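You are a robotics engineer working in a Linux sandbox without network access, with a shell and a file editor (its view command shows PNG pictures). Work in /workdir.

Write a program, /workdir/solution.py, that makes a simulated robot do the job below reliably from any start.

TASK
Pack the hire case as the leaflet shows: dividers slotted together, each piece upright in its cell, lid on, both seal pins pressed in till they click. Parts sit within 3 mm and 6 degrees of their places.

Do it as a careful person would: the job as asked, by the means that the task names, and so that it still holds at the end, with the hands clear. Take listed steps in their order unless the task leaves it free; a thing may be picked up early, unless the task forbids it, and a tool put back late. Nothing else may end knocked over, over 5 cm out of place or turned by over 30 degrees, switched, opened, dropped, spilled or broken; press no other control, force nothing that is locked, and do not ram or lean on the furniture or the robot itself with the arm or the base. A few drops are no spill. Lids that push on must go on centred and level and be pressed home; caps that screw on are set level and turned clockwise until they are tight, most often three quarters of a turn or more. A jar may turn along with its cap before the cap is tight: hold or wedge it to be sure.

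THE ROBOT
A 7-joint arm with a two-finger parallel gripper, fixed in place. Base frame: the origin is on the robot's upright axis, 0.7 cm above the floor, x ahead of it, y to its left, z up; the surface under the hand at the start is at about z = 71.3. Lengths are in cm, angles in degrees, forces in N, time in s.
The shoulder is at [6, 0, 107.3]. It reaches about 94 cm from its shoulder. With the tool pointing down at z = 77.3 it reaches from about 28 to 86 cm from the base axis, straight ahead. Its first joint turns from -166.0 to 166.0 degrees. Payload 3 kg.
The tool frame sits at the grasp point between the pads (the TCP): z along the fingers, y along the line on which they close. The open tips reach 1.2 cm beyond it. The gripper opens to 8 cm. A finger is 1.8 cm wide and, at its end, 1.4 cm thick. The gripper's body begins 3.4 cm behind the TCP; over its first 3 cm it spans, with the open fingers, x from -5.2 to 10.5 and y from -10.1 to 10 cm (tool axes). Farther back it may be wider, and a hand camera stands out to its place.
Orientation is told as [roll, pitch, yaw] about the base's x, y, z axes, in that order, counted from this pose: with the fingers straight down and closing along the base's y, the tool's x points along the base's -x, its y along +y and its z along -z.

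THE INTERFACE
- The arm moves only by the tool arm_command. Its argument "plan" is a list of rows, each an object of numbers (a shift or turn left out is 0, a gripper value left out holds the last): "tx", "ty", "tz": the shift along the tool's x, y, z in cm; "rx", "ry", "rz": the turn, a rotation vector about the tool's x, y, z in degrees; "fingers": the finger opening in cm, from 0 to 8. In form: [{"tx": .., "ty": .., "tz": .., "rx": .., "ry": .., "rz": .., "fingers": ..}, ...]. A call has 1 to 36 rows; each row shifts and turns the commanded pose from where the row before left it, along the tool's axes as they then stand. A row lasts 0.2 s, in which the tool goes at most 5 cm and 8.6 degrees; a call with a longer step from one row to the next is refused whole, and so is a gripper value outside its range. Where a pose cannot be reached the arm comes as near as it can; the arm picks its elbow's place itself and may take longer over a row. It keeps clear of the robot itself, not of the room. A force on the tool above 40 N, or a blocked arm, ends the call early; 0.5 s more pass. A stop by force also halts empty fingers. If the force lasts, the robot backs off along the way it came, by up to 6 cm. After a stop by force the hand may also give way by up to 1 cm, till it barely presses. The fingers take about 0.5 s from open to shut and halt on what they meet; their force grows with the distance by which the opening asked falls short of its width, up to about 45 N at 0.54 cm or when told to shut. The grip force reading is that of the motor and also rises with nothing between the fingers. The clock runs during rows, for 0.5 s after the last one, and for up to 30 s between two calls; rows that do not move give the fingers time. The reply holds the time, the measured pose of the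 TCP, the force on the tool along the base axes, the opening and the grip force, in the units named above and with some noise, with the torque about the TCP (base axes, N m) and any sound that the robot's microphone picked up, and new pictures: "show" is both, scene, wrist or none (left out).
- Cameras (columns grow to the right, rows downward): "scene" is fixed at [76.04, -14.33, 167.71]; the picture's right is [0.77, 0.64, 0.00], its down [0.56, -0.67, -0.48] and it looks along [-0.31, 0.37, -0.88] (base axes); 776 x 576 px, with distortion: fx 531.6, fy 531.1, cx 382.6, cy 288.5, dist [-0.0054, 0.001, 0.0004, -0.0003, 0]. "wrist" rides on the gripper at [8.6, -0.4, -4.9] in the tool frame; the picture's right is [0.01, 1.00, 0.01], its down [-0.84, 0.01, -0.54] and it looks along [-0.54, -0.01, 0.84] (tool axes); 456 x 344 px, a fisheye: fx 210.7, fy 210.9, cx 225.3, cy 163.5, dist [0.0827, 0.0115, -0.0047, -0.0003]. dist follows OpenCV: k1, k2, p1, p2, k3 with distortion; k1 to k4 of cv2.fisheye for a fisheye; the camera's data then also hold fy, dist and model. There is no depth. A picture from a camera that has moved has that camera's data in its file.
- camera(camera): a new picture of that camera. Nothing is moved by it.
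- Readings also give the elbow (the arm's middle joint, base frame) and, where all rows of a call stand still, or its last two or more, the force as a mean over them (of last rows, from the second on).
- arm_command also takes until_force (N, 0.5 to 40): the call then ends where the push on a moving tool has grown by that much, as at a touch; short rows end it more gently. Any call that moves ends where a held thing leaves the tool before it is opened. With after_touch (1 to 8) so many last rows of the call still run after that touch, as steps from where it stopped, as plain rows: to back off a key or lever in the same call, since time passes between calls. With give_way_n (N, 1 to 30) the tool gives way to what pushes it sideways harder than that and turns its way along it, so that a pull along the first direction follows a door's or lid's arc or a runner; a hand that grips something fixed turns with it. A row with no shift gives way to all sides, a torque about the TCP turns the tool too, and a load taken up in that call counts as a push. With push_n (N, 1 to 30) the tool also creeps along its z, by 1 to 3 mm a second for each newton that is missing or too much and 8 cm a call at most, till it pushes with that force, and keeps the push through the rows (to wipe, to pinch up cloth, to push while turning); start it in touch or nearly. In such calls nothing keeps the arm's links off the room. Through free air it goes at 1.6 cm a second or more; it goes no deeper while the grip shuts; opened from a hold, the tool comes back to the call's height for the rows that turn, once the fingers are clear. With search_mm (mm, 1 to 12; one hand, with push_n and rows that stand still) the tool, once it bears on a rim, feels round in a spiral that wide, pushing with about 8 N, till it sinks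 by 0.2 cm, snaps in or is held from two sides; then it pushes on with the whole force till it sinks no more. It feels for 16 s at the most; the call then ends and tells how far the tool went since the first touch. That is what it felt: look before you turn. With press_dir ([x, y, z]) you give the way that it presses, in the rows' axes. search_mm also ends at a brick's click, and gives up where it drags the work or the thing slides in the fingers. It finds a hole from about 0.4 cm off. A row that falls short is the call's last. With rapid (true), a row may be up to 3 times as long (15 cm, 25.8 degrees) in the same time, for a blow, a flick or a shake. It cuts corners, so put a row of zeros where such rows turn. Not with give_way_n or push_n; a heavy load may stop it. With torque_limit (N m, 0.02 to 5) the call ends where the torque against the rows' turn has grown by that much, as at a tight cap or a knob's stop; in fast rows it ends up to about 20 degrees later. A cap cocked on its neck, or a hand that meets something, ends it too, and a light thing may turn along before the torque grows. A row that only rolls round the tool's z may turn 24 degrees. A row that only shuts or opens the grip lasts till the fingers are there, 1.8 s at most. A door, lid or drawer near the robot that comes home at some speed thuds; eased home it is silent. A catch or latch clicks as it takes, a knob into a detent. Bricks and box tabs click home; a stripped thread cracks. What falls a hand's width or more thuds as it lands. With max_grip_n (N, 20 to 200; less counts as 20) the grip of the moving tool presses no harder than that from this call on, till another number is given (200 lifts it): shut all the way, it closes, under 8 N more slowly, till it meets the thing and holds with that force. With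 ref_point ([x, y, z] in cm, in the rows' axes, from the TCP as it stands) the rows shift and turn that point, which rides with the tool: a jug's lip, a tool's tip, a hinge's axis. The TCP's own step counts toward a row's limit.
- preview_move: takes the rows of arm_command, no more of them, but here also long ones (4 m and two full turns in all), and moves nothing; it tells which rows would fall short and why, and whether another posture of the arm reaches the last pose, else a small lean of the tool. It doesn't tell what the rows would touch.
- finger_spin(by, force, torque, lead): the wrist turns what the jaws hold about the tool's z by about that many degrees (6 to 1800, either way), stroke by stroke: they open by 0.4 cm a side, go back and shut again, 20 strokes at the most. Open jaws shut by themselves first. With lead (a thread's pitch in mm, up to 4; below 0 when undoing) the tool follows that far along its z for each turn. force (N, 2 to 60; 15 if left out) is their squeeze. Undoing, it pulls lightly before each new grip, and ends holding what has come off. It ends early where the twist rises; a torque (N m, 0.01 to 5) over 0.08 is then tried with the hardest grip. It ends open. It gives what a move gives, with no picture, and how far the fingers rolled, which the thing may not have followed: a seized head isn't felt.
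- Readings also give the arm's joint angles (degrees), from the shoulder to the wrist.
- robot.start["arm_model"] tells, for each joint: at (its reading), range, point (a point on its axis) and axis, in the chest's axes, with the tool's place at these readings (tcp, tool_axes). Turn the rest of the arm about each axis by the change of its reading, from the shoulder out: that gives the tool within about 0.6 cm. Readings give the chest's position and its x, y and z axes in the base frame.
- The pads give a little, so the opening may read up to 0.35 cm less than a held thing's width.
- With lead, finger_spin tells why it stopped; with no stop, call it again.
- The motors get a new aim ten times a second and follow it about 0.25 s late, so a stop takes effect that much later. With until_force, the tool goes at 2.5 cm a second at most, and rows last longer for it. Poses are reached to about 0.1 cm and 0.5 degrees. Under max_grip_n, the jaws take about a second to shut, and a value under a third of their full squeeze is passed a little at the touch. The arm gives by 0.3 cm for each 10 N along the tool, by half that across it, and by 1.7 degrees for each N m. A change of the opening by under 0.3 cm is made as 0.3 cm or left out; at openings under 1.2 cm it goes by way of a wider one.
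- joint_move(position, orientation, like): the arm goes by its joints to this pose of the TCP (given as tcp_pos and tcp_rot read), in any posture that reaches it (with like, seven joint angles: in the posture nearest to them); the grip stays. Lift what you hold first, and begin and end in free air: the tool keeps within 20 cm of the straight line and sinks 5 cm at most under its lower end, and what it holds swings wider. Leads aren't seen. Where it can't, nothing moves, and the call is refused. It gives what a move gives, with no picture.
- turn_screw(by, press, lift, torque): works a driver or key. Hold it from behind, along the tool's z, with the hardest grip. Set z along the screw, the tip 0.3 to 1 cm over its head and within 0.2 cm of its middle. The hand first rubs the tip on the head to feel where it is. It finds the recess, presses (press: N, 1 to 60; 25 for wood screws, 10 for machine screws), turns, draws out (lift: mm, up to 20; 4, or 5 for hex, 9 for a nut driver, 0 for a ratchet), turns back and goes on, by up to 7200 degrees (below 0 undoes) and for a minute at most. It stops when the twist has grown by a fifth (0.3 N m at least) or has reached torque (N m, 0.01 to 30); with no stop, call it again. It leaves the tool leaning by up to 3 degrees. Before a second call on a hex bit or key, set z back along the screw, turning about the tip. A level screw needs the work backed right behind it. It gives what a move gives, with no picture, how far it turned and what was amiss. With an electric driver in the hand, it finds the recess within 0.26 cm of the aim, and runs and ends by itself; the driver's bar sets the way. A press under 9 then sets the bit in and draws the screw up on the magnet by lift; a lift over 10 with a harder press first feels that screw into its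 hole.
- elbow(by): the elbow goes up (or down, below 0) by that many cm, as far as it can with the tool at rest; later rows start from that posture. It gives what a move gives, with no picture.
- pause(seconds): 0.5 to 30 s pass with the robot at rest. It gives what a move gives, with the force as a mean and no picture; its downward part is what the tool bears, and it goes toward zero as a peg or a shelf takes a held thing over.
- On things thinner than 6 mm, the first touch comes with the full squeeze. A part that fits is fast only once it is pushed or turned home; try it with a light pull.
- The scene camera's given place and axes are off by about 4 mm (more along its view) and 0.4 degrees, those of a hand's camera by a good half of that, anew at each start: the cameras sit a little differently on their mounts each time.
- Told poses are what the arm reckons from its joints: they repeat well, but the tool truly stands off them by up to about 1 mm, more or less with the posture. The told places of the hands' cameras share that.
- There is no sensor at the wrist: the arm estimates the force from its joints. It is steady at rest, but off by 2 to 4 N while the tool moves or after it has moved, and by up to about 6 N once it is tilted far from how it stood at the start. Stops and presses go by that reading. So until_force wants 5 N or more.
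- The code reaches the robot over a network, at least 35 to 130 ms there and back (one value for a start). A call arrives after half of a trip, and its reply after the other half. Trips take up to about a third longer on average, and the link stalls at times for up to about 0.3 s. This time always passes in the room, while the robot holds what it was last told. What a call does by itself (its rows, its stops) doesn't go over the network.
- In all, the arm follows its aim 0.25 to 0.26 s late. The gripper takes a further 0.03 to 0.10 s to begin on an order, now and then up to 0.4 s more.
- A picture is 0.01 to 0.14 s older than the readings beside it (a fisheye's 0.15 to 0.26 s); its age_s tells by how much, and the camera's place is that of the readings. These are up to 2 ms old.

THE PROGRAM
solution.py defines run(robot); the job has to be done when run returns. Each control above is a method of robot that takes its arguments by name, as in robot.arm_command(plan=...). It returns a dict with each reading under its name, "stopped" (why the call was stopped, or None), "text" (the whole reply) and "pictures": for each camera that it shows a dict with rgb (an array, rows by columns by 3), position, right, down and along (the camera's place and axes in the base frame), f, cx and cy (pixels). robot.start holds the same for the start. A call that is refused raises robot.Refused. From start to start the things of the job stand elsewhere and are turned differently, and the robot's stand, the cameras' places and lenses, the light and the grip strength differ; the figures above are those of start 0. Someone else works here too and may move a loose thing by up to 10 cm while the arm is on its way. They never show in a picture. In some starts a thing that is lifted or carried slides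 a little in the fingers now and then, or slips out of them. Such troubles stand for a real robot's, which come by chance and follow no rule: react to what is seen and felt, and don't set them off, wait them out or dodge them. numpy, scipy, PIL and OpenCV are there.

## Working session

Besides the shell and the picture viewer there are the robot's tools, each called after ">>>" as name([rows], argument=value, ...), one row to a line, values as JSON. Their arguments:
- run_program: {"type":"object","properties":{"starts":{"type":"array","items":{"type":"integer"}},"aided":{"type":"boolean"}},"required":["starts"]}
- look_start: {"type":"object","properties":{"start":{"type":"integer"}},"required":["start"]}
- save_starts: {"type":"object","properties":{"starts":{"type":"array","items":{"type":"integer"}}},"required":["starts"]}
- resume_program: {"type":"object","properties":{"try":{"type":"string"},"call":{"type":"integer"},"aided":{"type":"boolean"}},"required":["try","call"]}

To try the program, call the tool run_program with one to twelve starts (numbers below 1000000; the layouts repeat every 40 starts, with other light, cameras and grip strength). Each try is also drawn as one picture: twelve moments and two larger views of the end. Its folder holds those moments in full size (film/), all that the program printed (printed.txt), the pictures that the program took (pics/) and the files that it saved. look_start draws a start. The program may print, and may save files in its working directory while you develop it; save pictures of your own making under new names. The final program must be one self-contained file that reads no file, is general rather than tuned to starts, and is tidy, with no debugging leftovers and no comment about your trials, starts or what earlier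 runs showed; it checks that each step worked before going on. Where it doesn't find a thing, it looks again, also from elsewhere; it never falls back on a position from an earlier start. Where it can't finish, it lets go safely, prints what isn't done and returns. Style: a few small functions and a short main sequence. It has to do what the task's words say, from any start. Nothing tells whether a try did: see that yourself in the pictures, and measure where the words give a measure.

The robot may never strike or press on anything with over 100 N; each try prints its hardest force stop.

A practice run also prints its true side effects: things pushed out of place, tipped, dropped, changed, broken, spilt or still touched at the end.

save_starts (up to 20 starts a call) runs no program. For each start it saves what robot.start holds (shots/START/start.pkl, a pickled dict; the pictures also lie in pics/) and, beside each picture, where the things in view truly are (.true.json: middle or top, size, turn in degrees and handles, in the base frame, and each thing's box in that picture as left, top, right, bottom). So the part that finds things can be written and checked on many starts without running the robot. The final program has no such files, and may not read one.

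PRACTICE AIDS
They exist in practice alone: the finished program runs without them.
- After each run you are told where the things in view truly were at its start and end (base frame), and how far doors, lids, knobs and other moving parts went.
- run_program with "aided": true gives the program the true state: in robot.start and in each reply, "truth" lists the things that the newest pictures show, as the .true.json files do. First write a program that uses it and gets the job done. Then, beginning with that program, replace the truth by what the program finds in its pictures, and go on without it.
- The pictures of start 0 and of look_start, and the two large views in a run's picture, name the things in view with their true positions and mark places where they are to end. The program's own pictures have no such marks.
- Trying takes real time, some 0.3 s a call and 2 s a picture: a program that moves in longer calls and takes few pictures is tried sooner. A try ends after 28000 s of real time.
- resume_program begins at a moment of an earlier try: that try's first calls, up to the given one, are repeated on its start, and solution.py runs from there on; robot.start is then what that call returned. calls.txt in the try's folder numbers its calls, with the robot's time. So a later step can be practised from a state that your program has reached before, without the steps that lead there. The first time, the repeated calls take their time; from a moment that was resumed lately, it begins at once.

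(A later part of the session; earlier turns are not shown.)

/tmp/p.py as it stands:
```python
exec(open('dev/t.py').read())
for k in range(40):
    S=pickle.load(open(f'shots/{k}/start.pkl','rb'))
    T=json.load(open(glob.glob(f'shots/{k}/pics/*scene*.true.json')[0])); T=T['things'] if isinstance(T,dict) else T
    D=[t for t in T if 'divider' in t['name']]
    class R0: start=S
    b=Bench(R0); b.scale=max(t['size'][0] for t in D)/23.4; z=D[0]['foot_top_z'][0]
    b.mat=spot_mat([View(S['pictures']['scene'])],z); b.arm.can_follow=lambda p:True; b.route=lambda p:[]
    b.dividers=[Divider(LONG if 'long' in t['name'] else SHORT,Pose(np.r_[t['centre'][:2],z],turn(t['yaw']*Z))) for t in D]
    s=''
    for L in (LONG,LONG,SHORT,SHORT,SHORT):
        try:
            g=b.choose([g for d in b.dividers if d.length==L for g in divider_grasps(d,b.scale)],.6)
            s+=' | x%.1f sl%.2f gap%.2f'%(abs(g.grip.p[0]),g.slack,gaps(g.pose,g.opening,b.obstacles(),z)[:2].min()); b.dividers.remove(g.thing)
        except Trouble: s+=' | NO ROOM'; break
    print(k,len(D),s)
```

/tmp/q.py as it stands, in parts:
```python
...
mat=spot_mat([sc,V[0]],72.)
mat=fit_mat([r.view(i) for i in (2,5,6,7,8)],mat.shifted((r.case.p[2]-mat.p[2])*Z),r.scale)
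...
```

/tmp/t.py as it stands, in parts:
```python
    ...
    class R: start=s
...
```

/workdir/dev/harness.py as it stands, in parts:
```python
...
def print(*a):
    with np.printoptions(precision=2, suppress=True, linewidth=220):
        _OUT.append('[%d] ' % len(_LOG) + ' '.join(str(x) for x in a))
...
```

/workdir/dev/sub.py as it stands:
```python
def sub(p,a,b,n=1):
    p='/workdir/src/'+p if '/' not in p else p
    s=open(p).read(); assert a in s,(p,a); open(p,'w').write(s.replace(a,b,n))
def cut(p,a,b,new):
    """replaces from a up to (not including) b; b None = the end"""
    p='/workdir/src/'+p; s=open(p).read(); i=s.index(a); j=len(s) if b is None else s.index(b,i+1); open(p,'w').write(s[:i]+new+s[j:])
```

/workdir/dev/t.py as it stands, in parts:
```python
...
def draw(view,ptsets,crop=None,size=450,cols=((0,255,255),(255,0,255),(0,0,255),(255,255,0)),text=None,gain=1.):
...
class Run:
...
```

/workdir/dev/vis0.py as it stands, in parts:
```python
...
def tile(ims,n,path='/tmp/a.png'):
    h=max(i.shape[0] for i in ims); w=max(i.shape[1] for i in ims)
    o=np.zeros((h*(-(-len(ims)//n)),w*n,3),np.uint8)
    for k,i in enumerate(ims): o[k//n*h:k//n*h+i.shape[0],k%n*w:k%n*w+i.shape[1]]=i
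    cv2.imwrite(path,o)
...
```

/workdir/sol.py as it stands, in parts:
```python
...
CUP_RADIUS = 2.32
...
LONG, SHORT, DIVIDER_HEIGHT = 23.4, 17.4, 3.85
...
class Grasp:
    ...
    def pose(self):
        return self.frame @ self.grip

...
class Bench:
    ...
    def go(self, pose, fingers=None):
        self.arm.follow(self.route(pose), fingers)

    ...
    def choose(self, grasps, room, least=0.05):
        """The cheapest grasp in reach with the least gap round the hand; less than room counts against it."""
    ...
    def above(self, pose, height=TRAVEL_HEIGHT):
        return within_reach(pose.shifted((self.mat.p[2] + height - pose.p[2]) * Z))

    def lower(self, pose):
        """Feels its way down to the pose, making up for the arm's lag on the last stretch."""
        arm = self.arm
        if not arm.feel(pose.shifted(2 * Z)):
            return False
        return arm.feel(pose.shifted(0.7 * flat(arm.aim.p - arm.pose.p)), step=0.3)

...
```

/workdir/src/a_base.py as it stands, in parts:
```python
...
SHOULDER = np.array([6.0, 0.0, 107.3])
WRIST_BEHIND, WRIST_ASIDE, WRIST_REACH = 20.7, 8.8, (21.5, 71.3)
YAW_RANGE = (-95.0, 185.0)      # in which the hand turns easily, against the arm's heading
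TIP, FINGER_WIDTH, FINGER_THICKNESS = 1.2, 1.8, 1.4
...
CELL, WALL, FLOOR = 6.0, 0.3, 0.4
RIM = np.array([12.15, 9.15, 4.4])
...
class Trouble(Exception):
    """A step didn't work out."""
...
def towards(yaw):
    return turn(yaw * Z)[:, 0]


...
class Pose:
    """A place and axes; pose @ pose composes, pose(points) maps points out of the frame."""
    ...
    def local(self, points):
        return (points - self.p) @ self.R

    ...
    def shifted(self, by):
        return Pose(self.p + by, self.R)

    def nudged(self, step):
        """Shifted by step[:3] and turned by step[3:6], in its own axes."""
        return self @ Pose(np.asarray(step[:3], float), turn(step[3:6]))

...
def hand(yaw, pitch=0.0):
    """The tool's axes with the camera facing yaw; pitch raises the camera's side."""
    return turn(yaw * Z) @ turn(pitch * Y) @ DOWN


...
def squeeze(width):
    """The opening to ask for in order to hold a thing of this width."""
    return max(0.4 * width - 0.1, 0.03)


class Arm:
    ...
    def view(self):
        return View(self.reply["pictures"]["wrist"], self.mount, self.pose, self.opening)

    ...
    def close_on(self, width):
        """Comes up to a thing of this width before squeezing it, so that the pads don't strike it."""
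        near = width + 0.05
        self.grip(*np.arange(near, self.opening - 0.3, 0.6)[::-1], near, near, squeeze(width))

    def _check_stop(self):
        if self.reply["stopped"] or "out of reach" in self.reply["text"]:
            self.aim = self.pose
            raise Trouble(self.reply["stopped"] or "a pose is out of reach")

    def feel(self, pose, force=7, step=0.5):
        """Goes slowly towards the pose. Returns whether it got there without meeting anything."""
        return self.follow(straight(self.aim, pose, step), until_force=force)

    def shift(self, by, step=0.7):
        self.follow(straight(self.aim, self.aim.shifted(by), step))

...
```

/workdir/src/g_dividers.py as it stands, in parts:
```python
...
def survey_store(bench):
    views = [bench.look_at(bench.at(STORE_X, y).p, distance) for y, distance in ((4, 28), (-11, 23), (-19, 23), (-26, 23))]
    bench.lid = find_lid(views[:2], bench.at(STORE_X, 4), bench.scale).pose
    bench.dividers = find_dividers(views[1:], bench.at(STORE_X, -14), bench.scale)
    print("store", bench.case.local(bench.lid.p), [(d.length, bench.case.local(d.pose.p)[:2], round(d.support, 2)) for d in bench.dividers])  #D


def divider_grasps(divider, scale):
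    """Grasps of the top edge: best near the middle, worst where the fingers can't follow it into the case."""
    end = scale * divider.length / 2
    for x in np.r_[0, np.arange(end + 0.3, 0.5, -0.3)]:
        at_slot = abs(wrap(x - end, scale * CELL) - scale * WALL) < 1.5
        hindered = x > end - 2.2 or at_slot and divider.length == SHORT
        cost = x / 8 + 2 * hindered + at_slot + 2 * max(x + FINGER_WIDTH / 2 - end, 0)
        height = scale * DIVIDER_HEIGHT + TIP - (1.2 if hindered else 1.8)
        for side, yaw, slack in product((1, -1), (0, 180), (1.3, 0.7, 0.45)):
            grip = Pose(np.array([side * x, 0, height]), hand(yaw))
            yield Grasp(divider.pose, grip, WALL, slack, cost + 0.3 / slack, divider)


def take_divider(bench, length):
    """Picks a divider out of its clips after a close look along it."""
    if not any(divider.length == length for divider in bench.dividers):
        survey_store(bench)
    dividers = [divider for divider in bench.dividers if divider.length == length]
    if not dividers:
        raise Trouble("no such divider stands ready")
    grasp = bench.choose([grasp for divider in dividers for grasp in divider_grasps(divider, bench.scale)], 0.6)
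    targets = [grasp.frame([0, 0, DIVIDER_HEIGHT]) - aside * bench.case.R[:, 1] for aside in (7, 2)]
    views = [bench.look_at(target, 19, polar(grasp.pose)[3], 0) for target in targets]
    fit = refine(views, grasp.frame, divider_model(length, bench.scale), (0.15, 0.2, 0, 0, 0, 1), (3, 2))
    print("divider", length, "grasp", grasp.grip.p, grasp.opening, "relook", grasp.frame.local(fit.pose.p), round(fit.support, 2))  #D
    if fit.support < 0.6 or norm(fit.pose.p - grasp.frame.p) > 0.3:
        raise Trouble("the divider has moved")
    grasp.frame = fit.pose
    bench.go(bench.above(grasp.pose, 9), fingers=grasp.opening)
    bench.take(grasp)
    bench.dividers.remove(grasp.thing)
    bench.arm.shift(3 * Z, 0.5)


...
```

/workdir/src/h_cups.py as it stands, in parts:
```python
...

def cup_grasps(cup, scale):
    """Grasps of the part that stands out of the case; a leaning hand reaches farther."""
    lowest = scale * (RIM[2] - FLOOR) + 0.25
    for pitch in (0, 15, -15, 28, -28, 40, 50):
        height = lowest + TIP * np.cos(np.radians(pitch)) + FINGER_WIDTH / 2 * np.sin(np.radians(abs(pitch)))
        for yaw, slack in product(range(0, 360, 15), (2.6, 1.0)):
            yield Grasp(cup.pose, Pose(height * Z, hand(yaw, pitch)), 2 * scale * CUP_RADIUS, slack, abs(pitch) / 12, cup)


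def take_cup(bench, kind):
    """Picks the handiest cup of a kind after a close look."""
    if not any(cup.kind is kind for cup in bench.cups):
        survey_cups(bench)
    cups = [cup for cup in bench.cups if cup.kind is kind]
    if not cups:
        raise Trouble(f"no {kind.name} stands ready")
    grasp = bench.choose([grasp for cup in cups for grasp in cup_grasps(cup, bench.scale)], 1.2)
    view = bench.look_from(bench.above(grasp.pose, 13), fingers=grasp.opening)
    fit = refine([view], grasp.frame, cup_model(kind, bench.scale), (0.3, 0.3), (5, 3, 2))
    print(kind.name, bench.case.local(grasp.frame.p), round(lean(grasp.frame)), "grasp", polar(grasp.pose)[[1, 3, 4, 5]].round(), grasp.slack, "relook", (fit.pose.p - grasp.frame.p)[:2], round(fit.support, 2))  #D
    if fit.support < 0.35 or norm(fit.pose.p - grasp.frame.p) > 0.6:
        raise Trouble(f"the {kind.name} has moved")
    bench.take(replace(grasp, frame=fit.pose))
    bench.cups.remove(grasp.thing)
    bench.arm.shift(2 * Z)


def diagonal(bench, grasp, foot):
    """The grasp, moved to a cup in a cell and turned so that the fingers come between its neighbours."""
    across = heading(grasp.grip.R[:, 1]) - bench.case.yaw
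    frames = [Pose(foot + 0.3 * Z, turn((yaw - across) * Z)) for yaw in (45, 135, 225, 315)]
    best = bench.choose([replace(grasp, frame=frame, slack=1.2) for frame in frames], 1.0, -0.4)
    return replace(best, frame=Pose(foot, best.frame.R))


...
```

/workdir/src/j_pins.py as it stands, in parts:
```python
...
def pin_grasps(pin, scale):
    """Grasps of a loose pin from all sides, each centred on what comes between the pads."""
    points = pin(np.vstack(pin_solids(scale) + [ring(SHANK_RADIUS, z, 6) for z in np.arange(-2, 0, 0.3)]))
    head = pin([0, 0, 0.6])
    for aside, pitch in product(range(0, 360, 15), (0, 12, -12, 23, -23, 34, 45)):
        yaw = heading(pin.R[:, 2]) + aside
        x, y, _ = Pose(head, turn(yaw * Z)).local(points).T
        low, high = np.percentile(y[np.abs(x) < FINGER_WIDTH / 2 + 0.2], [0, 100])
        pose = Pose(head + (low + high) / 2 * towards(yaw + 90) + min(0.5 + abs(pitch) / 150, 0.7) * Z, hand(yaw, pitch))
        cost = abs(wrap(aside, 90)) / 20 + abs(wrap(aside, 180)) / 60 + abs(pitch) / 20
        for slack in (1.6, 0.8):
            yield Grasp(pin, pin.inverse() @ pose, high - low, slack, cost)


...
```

```bash
cd /workdir && cat > /tmp/e.py <<'E'
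exec(open('dev/sub.py').read())
sub('j_pins.py','(0, 12, -12, 23, -23, 34, 45)):','range(-24, 45, 4)):')
cut('a_base.py','        near = width + 0.05','    def _check_stop','''        near = width + 0.05
        squeezes = np.arange(near, max(squeeze(width) + 0.3, near - 1), -0.32)
        self.grip(*np.arange(near, self.opening - 0.3, 0.6)[::-1], near, *squeezes, squeeze(width))

''')
sub('a_base.py','(21.5, 71.3)','(21.5, 71.5)')
cut('h_cups.py','def cup_grasps','def take_cup','''def cup_grasps(cup, scale):
    """Grasps of the part that stands out of the case. A leaning hand reaches farther, most with its pads' tips."""
    lowest = scale * (RIM[2] - FLOOR) + 0.25
    for pitch, short in [(pitch, 0) for pitch in (0, 15, -15, 28, -28, 40)] + [(44, 0.4), (48, 0.8)]:
        height = lowest + TIP * np.cos(np.radians(pitch)) + FINGER_WIDTH / 2 * np.sin(np.radians(abs(pitch)))
        for yaw, slack in product(range(0, 360, 15), (2.6, 1.0)):
            grip = Pose((height - short / 2) * Z + short * towards(yaw), hand(yaw, pitch))
            yield Grasp(cup.pose, grip, 2 * scale * CUP_RADIUS, slack, abs(pitch) / 12 + 3 * short, cup)


''')
sub('h_cups.py','Pose(foot + 0.3 * Z,','Pose(foot + 0.5 * Z,')
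cut('g_dividers.py','def take_divider','    targets = ','''def shove_divider(bench, divider):
    """Pushes a divider along its length, so that its end stands out from its neighbours."""
    frame = divider.pose.nudged([0, 0, 0, 0, 0, 180 * (divider.pose.R[:, 0] @ bench.mat.R[:, 0] < 0)])
    behind = np.array([bench.scale * divider.length / 2 + FINGER_THICKNESS + 0.6, 0, 2.4 + TIP])
    start = bench.choose([Grasp(frame, Pose(behind, hand(yaw)), 0, 0) for yaw in (90, 270)], 0.3, -0.3).pose
    bench.go(bench.above(start, 10), fingers=0)
    if bench.lower(start):
        bench.arm.feel(start.shifted(-4.6 * frame.R[:, 0]), 10, 0.3)
        print("  shoved", frame.local(bench.arm.pose.p) - behind, bench.arm.reply["ft_force"])  #D
        bench.arm.shift(0.8 * frame.R[:, 0], 0.3)
    bench.arm.shift(4 * Z)
    bench.dividers = []


def choose_divider(bench, length):
    """A grasp of a divider of this length; where they stand too close for the fingers, it makes room."""
    for _ in range(3):
        if not any(divider.length == length for divider in bench.dividers):
            survey_store(bench)
        dividers = [divider for divider in bench.dividers if divider.length == length]
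        if not dividers:
            raise Trouble("no such divider stands ready")
        with suppress(Trouble):
            return bench.choose([grasp for divider in dividers for grasp in divider_grasps(divider, bench.scale)], 0.6)
        shove_divider(bench, min(dividers, key=lambda divider: bench.mat.local(divider.pose.p)[0]))
    raise Trouble("the fingers don't fit between the dividers")


def take_divider(bench, length):
    """Picks a divider out of its clips after a close look."""
    grasp = choose_divider(bench, length)
''')
sub('g_dividers.py','np.arange(end + 0.3, 0.5, -0.3)','np.arange(end - 2.25, 0.5, -0.3)')
sub('g_dividers.py','''        hindered = x > end - 2.2 or at_slot and divider.length == SHORT
        cost = x / 8 + 2 * hindered + at_slot + 2 * max(x + FINGER_WIDTH / 2 - end, 0)
''','''        hindered = at_slot and divider.length == SHORT
        cost = x / 8 + 2 * hindered + at_slot
''')
E
python3 /tmp/e.py; dev/mk.sh dev/harness.py; python3 /tmp/q.py | head -3; python3 /tmp/p.py | grep NO
cat > /tmp/q2.py <<'E'
exec(open('dev/t.py').read())
r=Run('015_start6')
ids=[i for i in r.idx if 353<=i<=359]
tile([draw(r.view(i),[],size=640,text=i) for i in [316]+ids[3:5]],3)
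E
python3 /tmp/q2.py
```

```text
[ 4.813 18.775  0.663] 0.912
[ 46.676  82.869  73.9   173.624  -3.11  -27.827] 3.591965966547665 1.6 3.9 [0.699 0.733 0.292] -30.0 68.19336271058913
[ 46.676  82.869  73.9   173.624  -3.11  -27.827] 3.591965966547665 1.6 3.9 [0.699 0.733 0.292] -30.0 68.19336271058913
0 5  | x1.5 sl0.45 gap0.23 | x1.5 sl0.45 gap0.16 | x0.0 sl1.30 gap0.66 | NO ROOM
4 5  | x1.6 sl1.30 gap0.58 | x8.8 sl1.30 gap0.56 | x0.0 sl0.45 gap0.22 | NO ROOM
10 5  | NO ROOM
14 5  | x1.7 sl1.30 gap0.63 | NO ROOM
21 5  | x1.7 sl0.70 gap0.17 | x1.7 sl0.70 gap0.17 | x0.0 sl0.70 gap0.17 | NO ROOM
24 5  | NO ROOM
27 5  | NO ROOMException ignored on flushing sys.stdout:
BrokenPipeError: [Errno 32] Broken pipe
```

View /tmp/a.png

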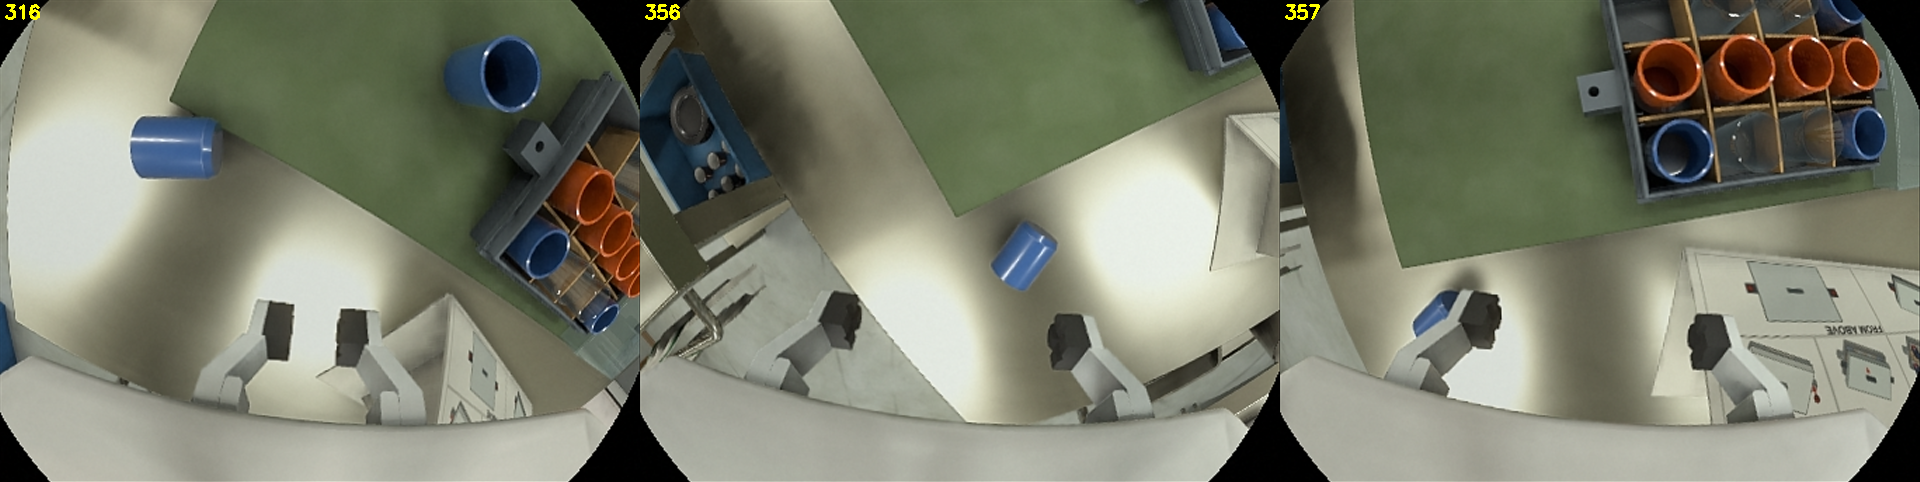

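>>> run_program(starts=[10,22,27,24,21,8,23,37,12,3], aided=true)

```text
start 10: the program ran to its end; ended at 1021 s after 440 calls; force stops 0; side effects: none; picture: runs/016_start10/film.png
truly, at the start (base frame, cm): long divider middle [20.4, 48.9, 74.0], turned 138.0 degrees; long divider middle [21.3, 50.5, 74.0], turned 138.0 degrees; short divider middle [14.2, 42.5, 74.0], turned 138.0 degrees; short divider middle [16.0, 44.5, 74.0], turned 138.0 degrees; short divider middle [17.7, 46.5, 74.0], turned 138.0 degrees; shot glass middle [66.5, 10.1, 75.1], turned 67.0 degrees; shot glass middle [62.6, 16.4, 75.1], turned 167.0 degrees; shot glass middle [83.8, 19.6, 75.1], turned -19.0 degrees; shot glass middle [60.3, 48.4, 74.8], turned -98.0 degrees; votive glass middle [52.8, 7.8, 75.0], turned -138.0 degrees; votive glass middle [65.8, 1.4, 75.0], turned 179.0 degrees; votive glass middle [73.2, 8.2, 75.0], turned -58.0 degrees; votive glass middle [68.3, 22.4, 75.0], turned 57.0 degrees; sauce pot middle [69.5, -2.5, 74.9], turned 162.0 degrees; sauce pot middle [81.8, 6.9, 74.7], turned -53.0 degrees; sauce pot middle [76.0, 33.3, 74.7], turned -26.0 degrees
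truly, at the end (base frame, cm): long divider middle [53.0, 39.0, 74.4], turned 138.0 degrees; long divider middle [48.9, 34.4, 74.4], turned 138.0 degrees; short divider middle [50.9, 36.7, 74.4], turned 48.0 degrees; short divider middle [46.4, 40.9, 74.4], turned 48.0 degrees; short divider middle [55.6, 32.6, 74.4], turned 48.0 degrees; shot glass middle [44.6, 34.1, 75.5], turned 100.0 degrees; shot glass middle [57.4, 39.2, 75.5], turned -175.0 degrees; shot glass middle [49.3, 29.9, 75.5], turned 15.0 degrees; shot glass middle [52.9, 43.3, 75.5], turned -97.0 degrees; votive glass middle [48.7, 38.8, 75.4], turned -106.0 degrees; votive glass middle [57.9, 30.5, 75.4], turned 166.0 degrees; votive glass middle [53.2, 34.6, 75.4], turned 5.0 degrees; votive glass middle [44.1, 42.9, 75.4], turned 90.0 degrees; sauce pot middle [48.3, 47.4, 75.3], turned -150.0 degrees; sauce pot middle [53.7, 25.9, 75.3], turned -5.0 degrees; sauce pot middle [39.9, 38.3, 75.3], turned -7.0 degrees
cpu 23 calls 441 pics 115

start 22: the program ran to its end; ended at 510 s after 210 calls; force stops 0; side effects: none; picture: runs/016_start22/film.png
truly, at the start (base frame, cm): long divider middle [30.4, 50.3, 74.5], turned 132.0 degrees; long divider middle [32.3, 52.1, 74.5], turned 132.0 degrees; short divider middle [24.7, 45.2, 74.5], turned 132.0 degrees; short divider middle [26.6, 46.9, 74.5], turned 132.0 degrees; short divider middle [28.5, 48.6, 74.5], turned -47.0 degrees; shot glass middle [43.0, 22.9, 75.5], turned -49.0 degrees; shot glass middle [53.7, 8.2, 75.2], turned -155.0 degrees; shot glass middle [91.0, 13.2, 75.5], turned 50.0 degrees; shot glass middle [64.9, 8.3, 75.5], turned 101.0 degrees; votive glass middle [66.9, -1.5, 75.4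], turned 105.0 degrees; votive glass middle [54.1, 19.7, 75.4], turned -8.0 degrees; votive glass middle [93.3, 20.3, 75.1], turned -91.0 degrees; votive glass middle [74.1, 3.5, 75.4], turned 61.0 degrees; sauce pot middle [77.6, 14.9, 75.3], turned 113.0 degrees; sauce pot middle [84.8, 29.1, 74.8], turned -16.0 degrees; sauce pot middle [82.8, 17.7, 75.3], turned 17.0 degrees
truly, at the end (base frame, cm): long divider middle [56.9, 34.3, 74.9], turned 133.0 degrees; long divider middle [61.2, 38.3, 74.9], turned 133.0 degrees; short divider middle [59.1, 36.3, 74.9], turned 43.0 degrees; short divider middle [55.0, 40.6, 74.9], turned 43.0 degrees; short divider middle [63.0, 32.0, 74.9], turned -137.0 degrees; shot glass middle [43.0, 22.9, 75.5], turned -49.0 degrees; shot glass middle [53.7, 8.2, 75.2], turned -155.0 degrees; shot glass middle [91.0, 13.2, 75.5], turned 50.0 degrees; shot glass middle [64.9, 8.3, 75.5], turned 101.0 degrees; votive glass middle [53.0, 42.6, 75.8], turned 148.0 degrees; votive glass middle [61.1, 34.0, 75.8], turned 20.0 degrees; votive glass middle [93.3, 20.3, 75.1], turned -91.0 degrees; votive glass middle [57.1, 38.3, 75.8], turned 111.0 degrees; sauce pot middle [77.6, 14.9, 75.3], turned 113.0 degrees; sauce pot middle [84.8, 29.1, 74.8], turned -16.0 degrees; sauce pot middle [82.8, 17.7, 75.3], turned 17.0 degrees
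cpu 38 calls 211 pics 86

start 27: the program ran to its end; ended at 1431 s after 589 calls; force stops 0; side effects: none; picture: runs/016_start27/film.png
truly, at the start (base frame, cm): long divider middle [16.1, 44.4, 75.0], turned 140.0 degrees; long divider middle [17.0, 45.9, 75.0], turned 140.0 degrees; short divider middle [10.5, 38.1, 75.0], turned 140.0 degrees; short divider middle [12.1, 40.0, 75.0], turned 140.0 degrees; short divider middle [13.7, 42.0, 75.0], turned -39.0 degrees; shot glass middle [59.1, 18.5, 76.0], turned -25.0 degrees; shot glass middle [64.3, -6.7, 75.8], turned 62.0 degrees; shot glass middle [71.2, -1.8, 75.4], turned 40.0 degrees; shot glass middle [51.8, 47.2, 75.4], turned 15.0 degrees; votive glass middle [56.4, 10.2, 75.9], turned -46.0 degrees; votive glass middle [37.9, 15.7, 75.9], turned -99.0 degrees; votive glass middle [75.8, 10.9, 75.9], turned -110.0 degrees; votive glass middle [47.9, 10.2, 75.9], turned 115.0 degrees; sauce pot middle [75.9, 26.9, 75.6], turned -24.0 degrees; sauce pot middle [71.2, 14.1, 75.8], turned 165.0 degrees; sauce pot middle [80.4, 19.3, 75.8], turned -43.0 degrees
truly, at the end (base frame, cm): long divider middle [47.5, 36.4, 75.3], turned 141.0 degrees; long divider middle [43.9, 31.8, 75.3], turned 141.0 degrees; short divider middle [41.2, 37.8, 75.3], turned 51.0 degrees; short divider middle [50.3, 30.4, 75.3], turned 51.0 degrees; short divider middle [45.7, 34.1, 75.3], turned -129.0 degrees; shot glass middle [47.1, 40.4, 76.4], turned 12.0 degrees; shot glass middle [44.4, 27.6, 76.4], turned 143.0 degrees; shot glass middle [39.8, 31.2, 76.4], turned 62.0 degrees; shot glass middle [51.7, 36.7, 76.4], turned 36.0 degrees; votive glass middle [43.4, 35.8, 76.3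], turned -14.0 degrees; votive glass middle [48.0, 32.2, 76.3], turned -78.0 degrees; votive glass middle [52.7, 28.5, 76.3], turned -15.0 degrees; votive glass middle [38.8, 39.5, 76.3], turned 155.0 degrees; sauce pot middle [48.9, 23.9, 76.2], turned 13.0 degrees; sauce pot middle [56.2, 33.1, 76.2], turned -159.0 degrees; sauce pot middle [42.5, 44.2, 76.2], turned -13.0 degrees
cpu 45 calls 590 pics 172

start 24: the program ran to its end; ended at 230 s after 95 calls; force stops 0; side effects: none; picture: runs/016_start24/film.png
truly, at the start (base frame, cm): long divider middle [39.1, 39.5, 74.4], turned 98.0 degrees; long divider middle [40.7, 40.7, 74.4], turned 97.0 degrees; short divider middle [29.9, 37.4, 74.4], turned 90.0 degrees; short divider middle [32.7, 39.7, 74.4], turned -83.0 degrees; short divider middle [35.4, 40.0, 74.4], turned 97.0 degrees; shot glass middle [37.4, -10.6, 75.5], turned 29.0 degrees; shot glass middle [41.1, -1.6, 75.5], turned -42.0 degrees; shot glass middle [65.8, 14.2, 75.5], turned -51.0 degrees; shot glass middle [66.6, -28.6, 75.5], turned 175.0 degrees; votive glass middle [37.6, -22.1, 75.4], turned -69.0 degrees; votive glass middle [68.9, -12.6, 75.4], turned 42.0 degrees; votive glass middle [34.9, -2.9, 75.4], turned 76.0 degrees; votive glass middle [57.8, -20.2, 75.4], turned 50.0 degrees; sauce pot middle [47.9, -13.1, 75.3], turned -58.0 degrees; sauce pot middle [55.9, -32.1, 75.0], turned 32.0 degrees; sauce pot middle [42.1, -29.4, 75.3], turned 62.0 degrees
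truly, at the end (base frame, cm): long divider middle [39.1, 39.5, 74.4], turned 98.0 degrees; long divider middle [40.2, 44.7, 74.4], turned 97.0 degrees; short divider middle [29.9, 37.4, 74.4], turned 90.0 degrees; short divider middle [32.7, 39.7, 74.4], turned -83.0 degrees; short divider middle [35.4, 40.0, 74.4], turned 97.0 degrees; shot glass middle [37.4, -10.6, 75.5], turned 29.0 degrees; shot glass middle [41.1, -1.6, 75.5], turned -42.0 degrees; shot glass middle [65.8, 14.2, 75.5], turned -51.0 degrees; shot glass middle [66.6, -28.6, 75.5], turned 175.0 degrees; votive glass middle [37.6, -22.1, 75.4], turned -69.0 degrees; votive glass middle [68.9, -12.6, 75.4], turned 42.0 degrees; votive glass middle [34.9, -2.9, 75.4], turned 76.0 degrees; votive glass middle [57.8, -20.2, 75.4], turned 50.0 degrees; sauce pot middle [47.9, -13.1, 75.3], turned -58.0 degrees; sauce pot middle [55.9, -32.1, 75.0], turned 32.0 degrees; sauce pot middle [42.1, -29.4, 75.3], turned 62.0 degrees
cpu 12 calls 96 pics 57

start 21: the program ran to its end; ended at 1206 s after 483 calls; force stops 0; side effects: none; picture: runs/016_start21/film.png
truly, at the start (base frame, cm): long divider middle [32.5, 52.1, 75.0], turned 130.0 degrees; long divider middle [34.5, 53.8, 75.0], turned 130.0 degrees; short divider middle [28.3, 46.2, 75.0], turned 130.0 degrees; short divider middle [28.5, 48.7, 75.0], turned 130.0 degrees; short divider middle [30.5, 50.4, 75.0], turned 130.0 degrees; shot glass middle [79.9, 32.8, 76.1], turned -46.0 degrees; shot glass middle [69.7, -4.4, 76.1], turned -164.0 degrees; shot glass middle [58.6, 10.1, 76.1], turned -124.0 degrees; shot glass middle [69.1, 15.9, 76.1], turned 109.0 degrees; votive glass middle [89.0, 22.1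, 76.0], turned -17.0 degrees; votive glass middle [51.4, 21.7, 76.0], turned -32.0 degrees; votive glass middle [79.9, 18.1, 76.0], turned -109.0 degrees; votive glass middle [49.8, 17.3, 76.0], turned -142.0 degrees; sauce pot middle [82.3, 23.9, 75.9], turned -125.0 degrees; sauce pot middle [76.2, 3.9, 75.9], turned -149.0 degrees; sauce pot middle [87.9, 9.2, 75.9], turned 44.0 degrees
truly, at the end (base frame, cm): long divider middle [59.0, 34.5, 75.4], turned 130.0 degrees; long divider middle [63.6, 38.3, 75.4], turned 130.0 degrees; short divider middle [65.2, 31.8, 75.4], turned 40.0 degrees; short divider middle [57.5, 41.1, 75.4], turned 40.0 degrees; short divider middle [61.4, 36.4, 75.4], turned 40.0 degrees; shot glass middle [58.6, 30.2, 76.5], turned -13.0 degrees; shot glass middle [54.8, 35.0, 76.5], turned -64.0 degrees; shot glass middle [67.9, 37.9, 76.5], turned -99.0 degrees; shot glass middle [64.1, 42.5, 76.5], turned 134.0 degrees; votive glass middle [67.1, 29.4, 76.4], turned -53.0 degrees; votive glass middle [59.4, 38.7, 76.4], turned -28.0 degrees; votive glass middle [55.5, 43.2, 76.4], turned -84.0 degrees; votive glass middle [63.2, 34.0, 76.4], turned -117.0 degrees; sauce pot middle [50.9, 39.4, 76.3], turned -99.0 degrees; sauce pot middle [71.8, 33.3, 76.3], turned -109.0 degrees; sauce pot middle [62.6, 25.5, 76.3], turned 84.0 degrees
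cpu 29 calls 484 pics 147

start 8: the program ran to its end; ended at 250 s after 106 calls; force stops 0; side effects: none; picture: runs/016_start8/film.png
truly, at the start (base frame, cm): long divider middle [16.3, 61.4, 75.1], turned 141.0 degrees; long divider middle [17.9, 63.3, 75.1], turned 141.0 degrees; short divider middle [11.7, 55.5, 75.1], turned 141.0 degrees; short divider middle [13.2, 57.4, 75.1], turned 141.0 degrees; short divider middle [14.8, 59.4, 75.1], turned 141.0 degrees; shot glass middle [82.1, 41.5, 75.9], turned 156.0 degrees; shot glass middle [57.2, 36.5, 76.2], turned -169.0 degrees; shot glass middle [52.5, 30.8, 76.2], turned 18.0 degrees; shot glass middle [65.8, 44.2, 76.2], turned -33.0 degrees; votive glass middle [56.5, 19.2, 76.1], turned -96.0 degrees; votive glass middle [72.8, 17.0, 75.5], turned -58.0 degrees; votive glass middle [72.7, 34.1, 76.1], turned -106.0 degrees; votive glass middle [87.0, 35.1, 75.5], turned -166.0 degrees; sauce pot middle [65.9, 9.4, 75.4], turned -100.0 degrees; sauce pot middle [61.3, 29.3, 76.0], turned 73.0 degrees; sauce pot middle [74.9, 27.9, 76.0], turned 35.0 degrees
truly, at the end (base frame, cm): long divider middle [16.3, 61.4, 75.9], turned 141.0 degrees; long divider middle [48.0, 54.3, 75.5], turned 141.0 degrees; short divider middle [11.6, 55.5, 75.1], turned 141.0 degrees; short divider middle [13.2, 57.4, 75.1], turned 141.0 degrees; short divider middle [14.8, 59.4, 75.1], turned 141.0 degrees; shot glass middle [82.1, 41.5, 75.9], turned 156.0 degrees; shot glass middle [57.2, 36.5, 76.2], turned -169.0 degrees; shot glass middle [52.5, 30.8, 76.2], turned 18.0 degrees; shot glass middle [65.8, 44.2, 76.2], turned -33.0 degrees; votive glass middle [56.5, 19.2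, 76.1], turned -96.0 degrees; votive glass middle [72.8, 17.0, 75.5], turned -58.0 degrees; votive glass middle [72.7, 34.1, 76.1], turned -106.0 degrees; votive glass middle [87.0, 35.1, 75.5], turned -166.0 degrees; sauce pot middle [65.9, 9.4, 75.4], turned -100.0 degrees; sauce pot middle [61.3, 29.3, 76.0], turned 73.0 degrees; sauce pot middle [74.9, 27.9, 76.0], turned 35.0 degrees
cpu 9 calls 107 pics 52

start 23: the program ran to its end; ended at 1069 s after 443 calls; force stops 0; side effects: none; picture: runs/016_start23/film.png
truly, at the start (base frame, cm): long divider middle [29.3, 46.6, 75.1], turned 133.0 degrees; long divider middle [32.5, 48.6, 75.1], turned 134.0 degrees; short divider middle [24.1, 40.8, 75.1], turned 126.0 degrees; short divider middle [25.5, 43.1, 75.1], turned 133.0 degrees; short divider middle [27.4, 44.8, 75.1], turned 133.0 degrees; shot glass middle [40.6, 17.6, 75.8], turned 133.0 degrees; shot glass middle [70.6, -13.4, 75.6], turned -138.0 degrees; shot glass middle [79.6, 2.7, 76.1], turned 143.0 degrees; shot glass middle [63.7, 0.8, 76.1], turned -2.0 degrees; votive glass middle [64.5, 12.4, 76.0], turned -73.0 degrees; votive glass middle [77.5, -7.1, 75.5], turned 21.0 degrees; votive glass middle [92.4, 15.6, 75.8], turned -164.0 degrees; votive glass middle [51.7, 16.1, 76.0], turned 82.0 degrees; sauce pot middle [82.3, 22.8, 75.9], turned 159.0 degrees; sauce pot middle [76.8, 9.7, 75.9], turned -49.0 degrees; sauce pot middle [52.8, 9.5, 75.9], turned 23.0 degrees
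truly, at the end (base frame, cm): long divider middle [55.7, 29.9, 75.4], turned 132.0 degrees; long divider middle [60.1, 33.7, 75.4], turned 131.0 degrees; short divider middle [58.0, 31.8, 75.5], turned 41.0 degrees; short divider middle [54.1, 36.2, 75.5], turned 41.0 degrees; short divider middle [61.8, 27.5, 75.5], turned 41.0 degrees; shot glass middle [64.3, 33.6, 76.5], turned 145.0 degrees; shot glass middle [51.6, 30.0, 76.5], turned -82.0 degrees; shot glass middle [55.5, 25.7, 76.5], turned 169.0 degrees; shot glass middle [60.4, 37.9, 76.5], turned 39.0 degrees; votive glass middle [52.1, 38.4, 76.4], turned -46.0 degrees; votive glass middle [59.9, 29.7, 76.4], turned 63.0 degrees; votive glass middle [63.9, 25.3, 76.4], turned 19.0 degrees; votive glass middle [56.0, 34.1, 76.4], turned 109.0 degrees; sauce pot middle [56.5, 42.3, 76.3], turned -175.0 degrees; sauce pot middle [59.4, 21.4, 76.3], turned -27.0 degrees; sauce pot middle [68.2, 29.0, 76.3], turned 50.0 degrees
cpu 23 calls 444 pics 133

start 37: the program ran to its end; ended at 213 s after 86 calls; force stops 0; side effects: none; picture: runs/016_start37/film.png
truly, at the start (base frame, cm): long divider middle [24.6, 52.3, 73.9], turned -45.0 degrees; long divider middle [26.4, 54.1, 73.9], turned 135.0 degrees; short divider middle [17.0, 47.9, 73.9], turned 132.0 degrees; short divider middle [21.1, 48.8, 73.9], turned 135.0 degrees; short divider middle [22.9, 50.6, 73.9], turned 134.0 degrees; shot glass middle [41.9, 19.8, 74.6], turned -120.0 degrees; shot glass middle [65.5, 6.6, 74.9], turned -162.0 degrees; shot glass middle [80.1, 6.5, 74.3], turned 10.0 degrees; shot glass middle [82.0, 30.1, 74.6], turned -99.0 degrees; votive glass middle [67.3, 24.9, 74.8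], turned 0.0 degrees; votive glass middle [57.0, 3.5, 74.2], turned -152.0 degrees; votive glass middle [70.3, 17.0, 74.8], turned 154.0 degrees; votive glass middle [90.6, 21.6, 74.2], turned -134.0 degrees; sauce pot middle [53.7, 13.7, 74.7], turned -119.0 degrees; sauce pot middle [71.1, -2.3, 74.2], turned 49.0 degrees; sauce pot middle [76.4, 13.2, 74.7], turned 166.0 degrees
truly, at the end (base frame, cm): long divider middle [26.7, 52.8, 73.5], turned -45.0 degrees; long divider middle [55.2, 41.5, 74.2], turned 135.0 degrees; short divider middle [17.0, 47.9, 73.9], turned 132.0 degrees; short divider middle [21.1, 48.8, 73.9], turned 135.0 degrees; short divider middle [22.9, 50.6, 73.9], turned 134.0 degrees; shot glass middle [41.9, 19.8, 74.6], turned -120.0 degrees; shot glass middle [65.5, 6.6, 74.9], turned -162.0 degrees; shot glass middle [80.1, 6.5, 74.3], turned 10.0 degrees; shot glass middle [82.0, 30.1, 74.6], turned -99.0 degrees; votive glass middle [67.3, 24.8, 74.8], turned 0.0 degrees; votive glass middle [57.0, 3.5, 74.2], turned -152.0 degrees; votive glass middle [70.3, 17.0, 74.8], turned 154.0 degrees; votive glass middle [90.6, 21.6, 74.2], turned -134.0 degrees; sauce pot middle [53.7, 13.7, 74.7], turned -119.0 degrees; sauce pot middle [71.1, -2.3, 74.2], turned 49.0 degrees; sauce pot middle [76.4, 13.2, 74.7], turned 166.0 degrees
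cpu 9 calls 87 pics 51

start 12: the program ran to its end; ended at 1042 s after 433 calls; force stops 0; side effects: none; picture: runs/016_start12/film.png
truly, at the start (base frame, cm): long divider middle [30.5, 53.8, 73.7], turned 132.0 degrees; long divider middle [32.5, 54.8, 73.7], turned 129.0 degrees; short divider middle [23.9, 49.9, 73.7], turned -52.0 degrees; short divider middle [26.6, 50.3, 73.7], turned 132.0 degrees; short divider middle [29.0, 50.9, 73.7], turned 129.0 degrees; shot glass middle [88.0, 28.9, 74.6], turned -138.0 degrees; shot glass middle [77.0, 5.5, 74.8], turned 114.0 degrees; shot glass middle [89.7, 20.3, 74.8], turned -114.0 degrees; shot glass middle [81.8, 15.6, 74.8], turned 160.0 degrees; votive glass middle [85.7, 9.1, 74.7], turned -144.0 degrees; votive glass middle [43.5, 27.1, 74.7], turned 25.0 degrees; votive glass middle [70.5, 12.1, 74.7], turned -149.0 degrees; votive glass middle [72.8, 22.8, 74.7], turned 110.0 degrees; sauce pot middle [53.4, 15.4, 74.6], turned -5.0 degrees; sauce pot middle [65.8, 7.1, 74.6], turned -76.0 degrees; sauce pot middle [62.5, 13.1, 74.6], turned 150.0 degrees
truly, at the end (base frame, cm): long divider middle [62.3, 41.0, 74.1], turned 132.0 degrees; long divider middle [57.8, 36.9, 74.1], turned 132.0 degrees; short divider middle [60.0, 39.0, 74.1], turned -138.0 degrees; short divider middle [56.0, 43.5, 74.1], turned 42.0 degrees; short divider middle [64.2, 34.5, 74.1], turned 42.0 degrees; shot glass middle [57.7, 32.5, 75.2], turned -156.0 degrees; shot glass middle [66.7, 40.7, 75.2], turned 156.0 degrees; shot glass middle [53.5, 37.1, 75.2], turned -71.0 degrees; shot glass middle [62.6, 45.2, 75.2], turned -172.0 degrees; votive glass middle [66.2, 32.2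, 75.1], turned -131.0 degrees; votive glass middle [53.9, 45.7, 75.1], turned 37.0 degrees; votive glass middle [62.1, 36.7, 75.1], turned -121.0 degrees; votive glass middle [58.0, 41.2, 75.1], turned 119.0 degrees; sauce pot middle [70.7, 36.3, 75.0], turned 19.0 degrees; sauce pot middle [61.6, 28.2, 75.0], turned -34.0 degrees; sauce pot middle [49.5, 41.7, 75.0], turned 162.0 degrees
cpu 27 calls 434 pics 119

start 3: the program ran to its end; ended at 416 s after 183 calls; force stops 0; side effects: none; picture: runs/016_start3/film.png
truly, at the start (base frame, cm): long divider middle [9.3, 52.1, 74.0], turned 136.0 degrees; long divider middle [11.2, 54.0, 74.0], turned 136.0 degrees; short divider middle [3.7, 46.3, 74.0], turned 136.0 degrees; short divider middle [5.5, 48.2, 74.0], turned 136.0 degrees; short divider middle [7.4, 50.1, 74.0], turned 136.0 degrees; shot glass middle [43.4, 14.4, 75.1], turned -24.0 degrees; shot glass middle [54.1, 23.2, 75.1], turned 179.0 degrees; shot glass middle [55.6, -0.3, 75.1], turned 34.0 degrees; shot glass middle [53.9, 13.0, 75.1], turned -144.0 degrees; votive glass middle [60.9, 22.1, 75.0], turned 119.0 degrees; votive glass middle [51.0, -0.5, 75.0], turned -123.0 degrees; votive glass middle [59.0, 36.7, 75.0], turned 39.0 degrees; votive glass middle [60.0, 29.0, 75.0], turned -19.0 degrees; sauce pot middle [50.1, 5.5, 74.9], turned -20.0 degrees; sauce pot middle [66.6, 4.5, 74.7], turned 42.0 degrees; sauce pot middle [31.9, 21.1, 74.9], turned 5.0 degrees
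truly, at the end (base frame, cm): long divider middle [42.5, 40.9, 74.4], turned 135.0 degrees; long divider middle [38.2, 36.5, 74.4], turned 135.0 degrees; short divider middle [40.3, 38.8, 74.4], turned 46.0 degrees; short divider middle [35.9, 43.1, 74.4], turned 45.0 degrees; short divider middle [9.0, 51.8, 73.6], turned 138.0 degrees; shot glass middle [43.4, 14.4, 75.1], turned -24.0 degrees; shot glass middle [54.1, 23.2, 75.1], turned 179.0 degrees; shot glass middle [55.6, -0.3, 75.1], turned 34.0 degrees; shot glass middle [53.9, 13.0, 75.1], turned -144.0 degrees; votive glass middle [60.9, 22.1, 75.0], turned 119.0 degrees; votive glass middle [51.0, -0.5, 75.0], turned -123.0 degrees; votive glass middle [59.0, 36.7, 75.0], turned 39.0 degrees; votive glass middle [60.0, 29.0, 75.0], turned -19.0 degrees; sauce pot middle [50.1, 5.5, 74.9], turned -20.0 degrees; sauce pot middle [66.6, 4.5, 74.7], turned 42.0 degrees; sauce pot middle [31.9, 21.1, 74.9], turned 5.0 degrees
cpu 10 calls 184 pics 72
```

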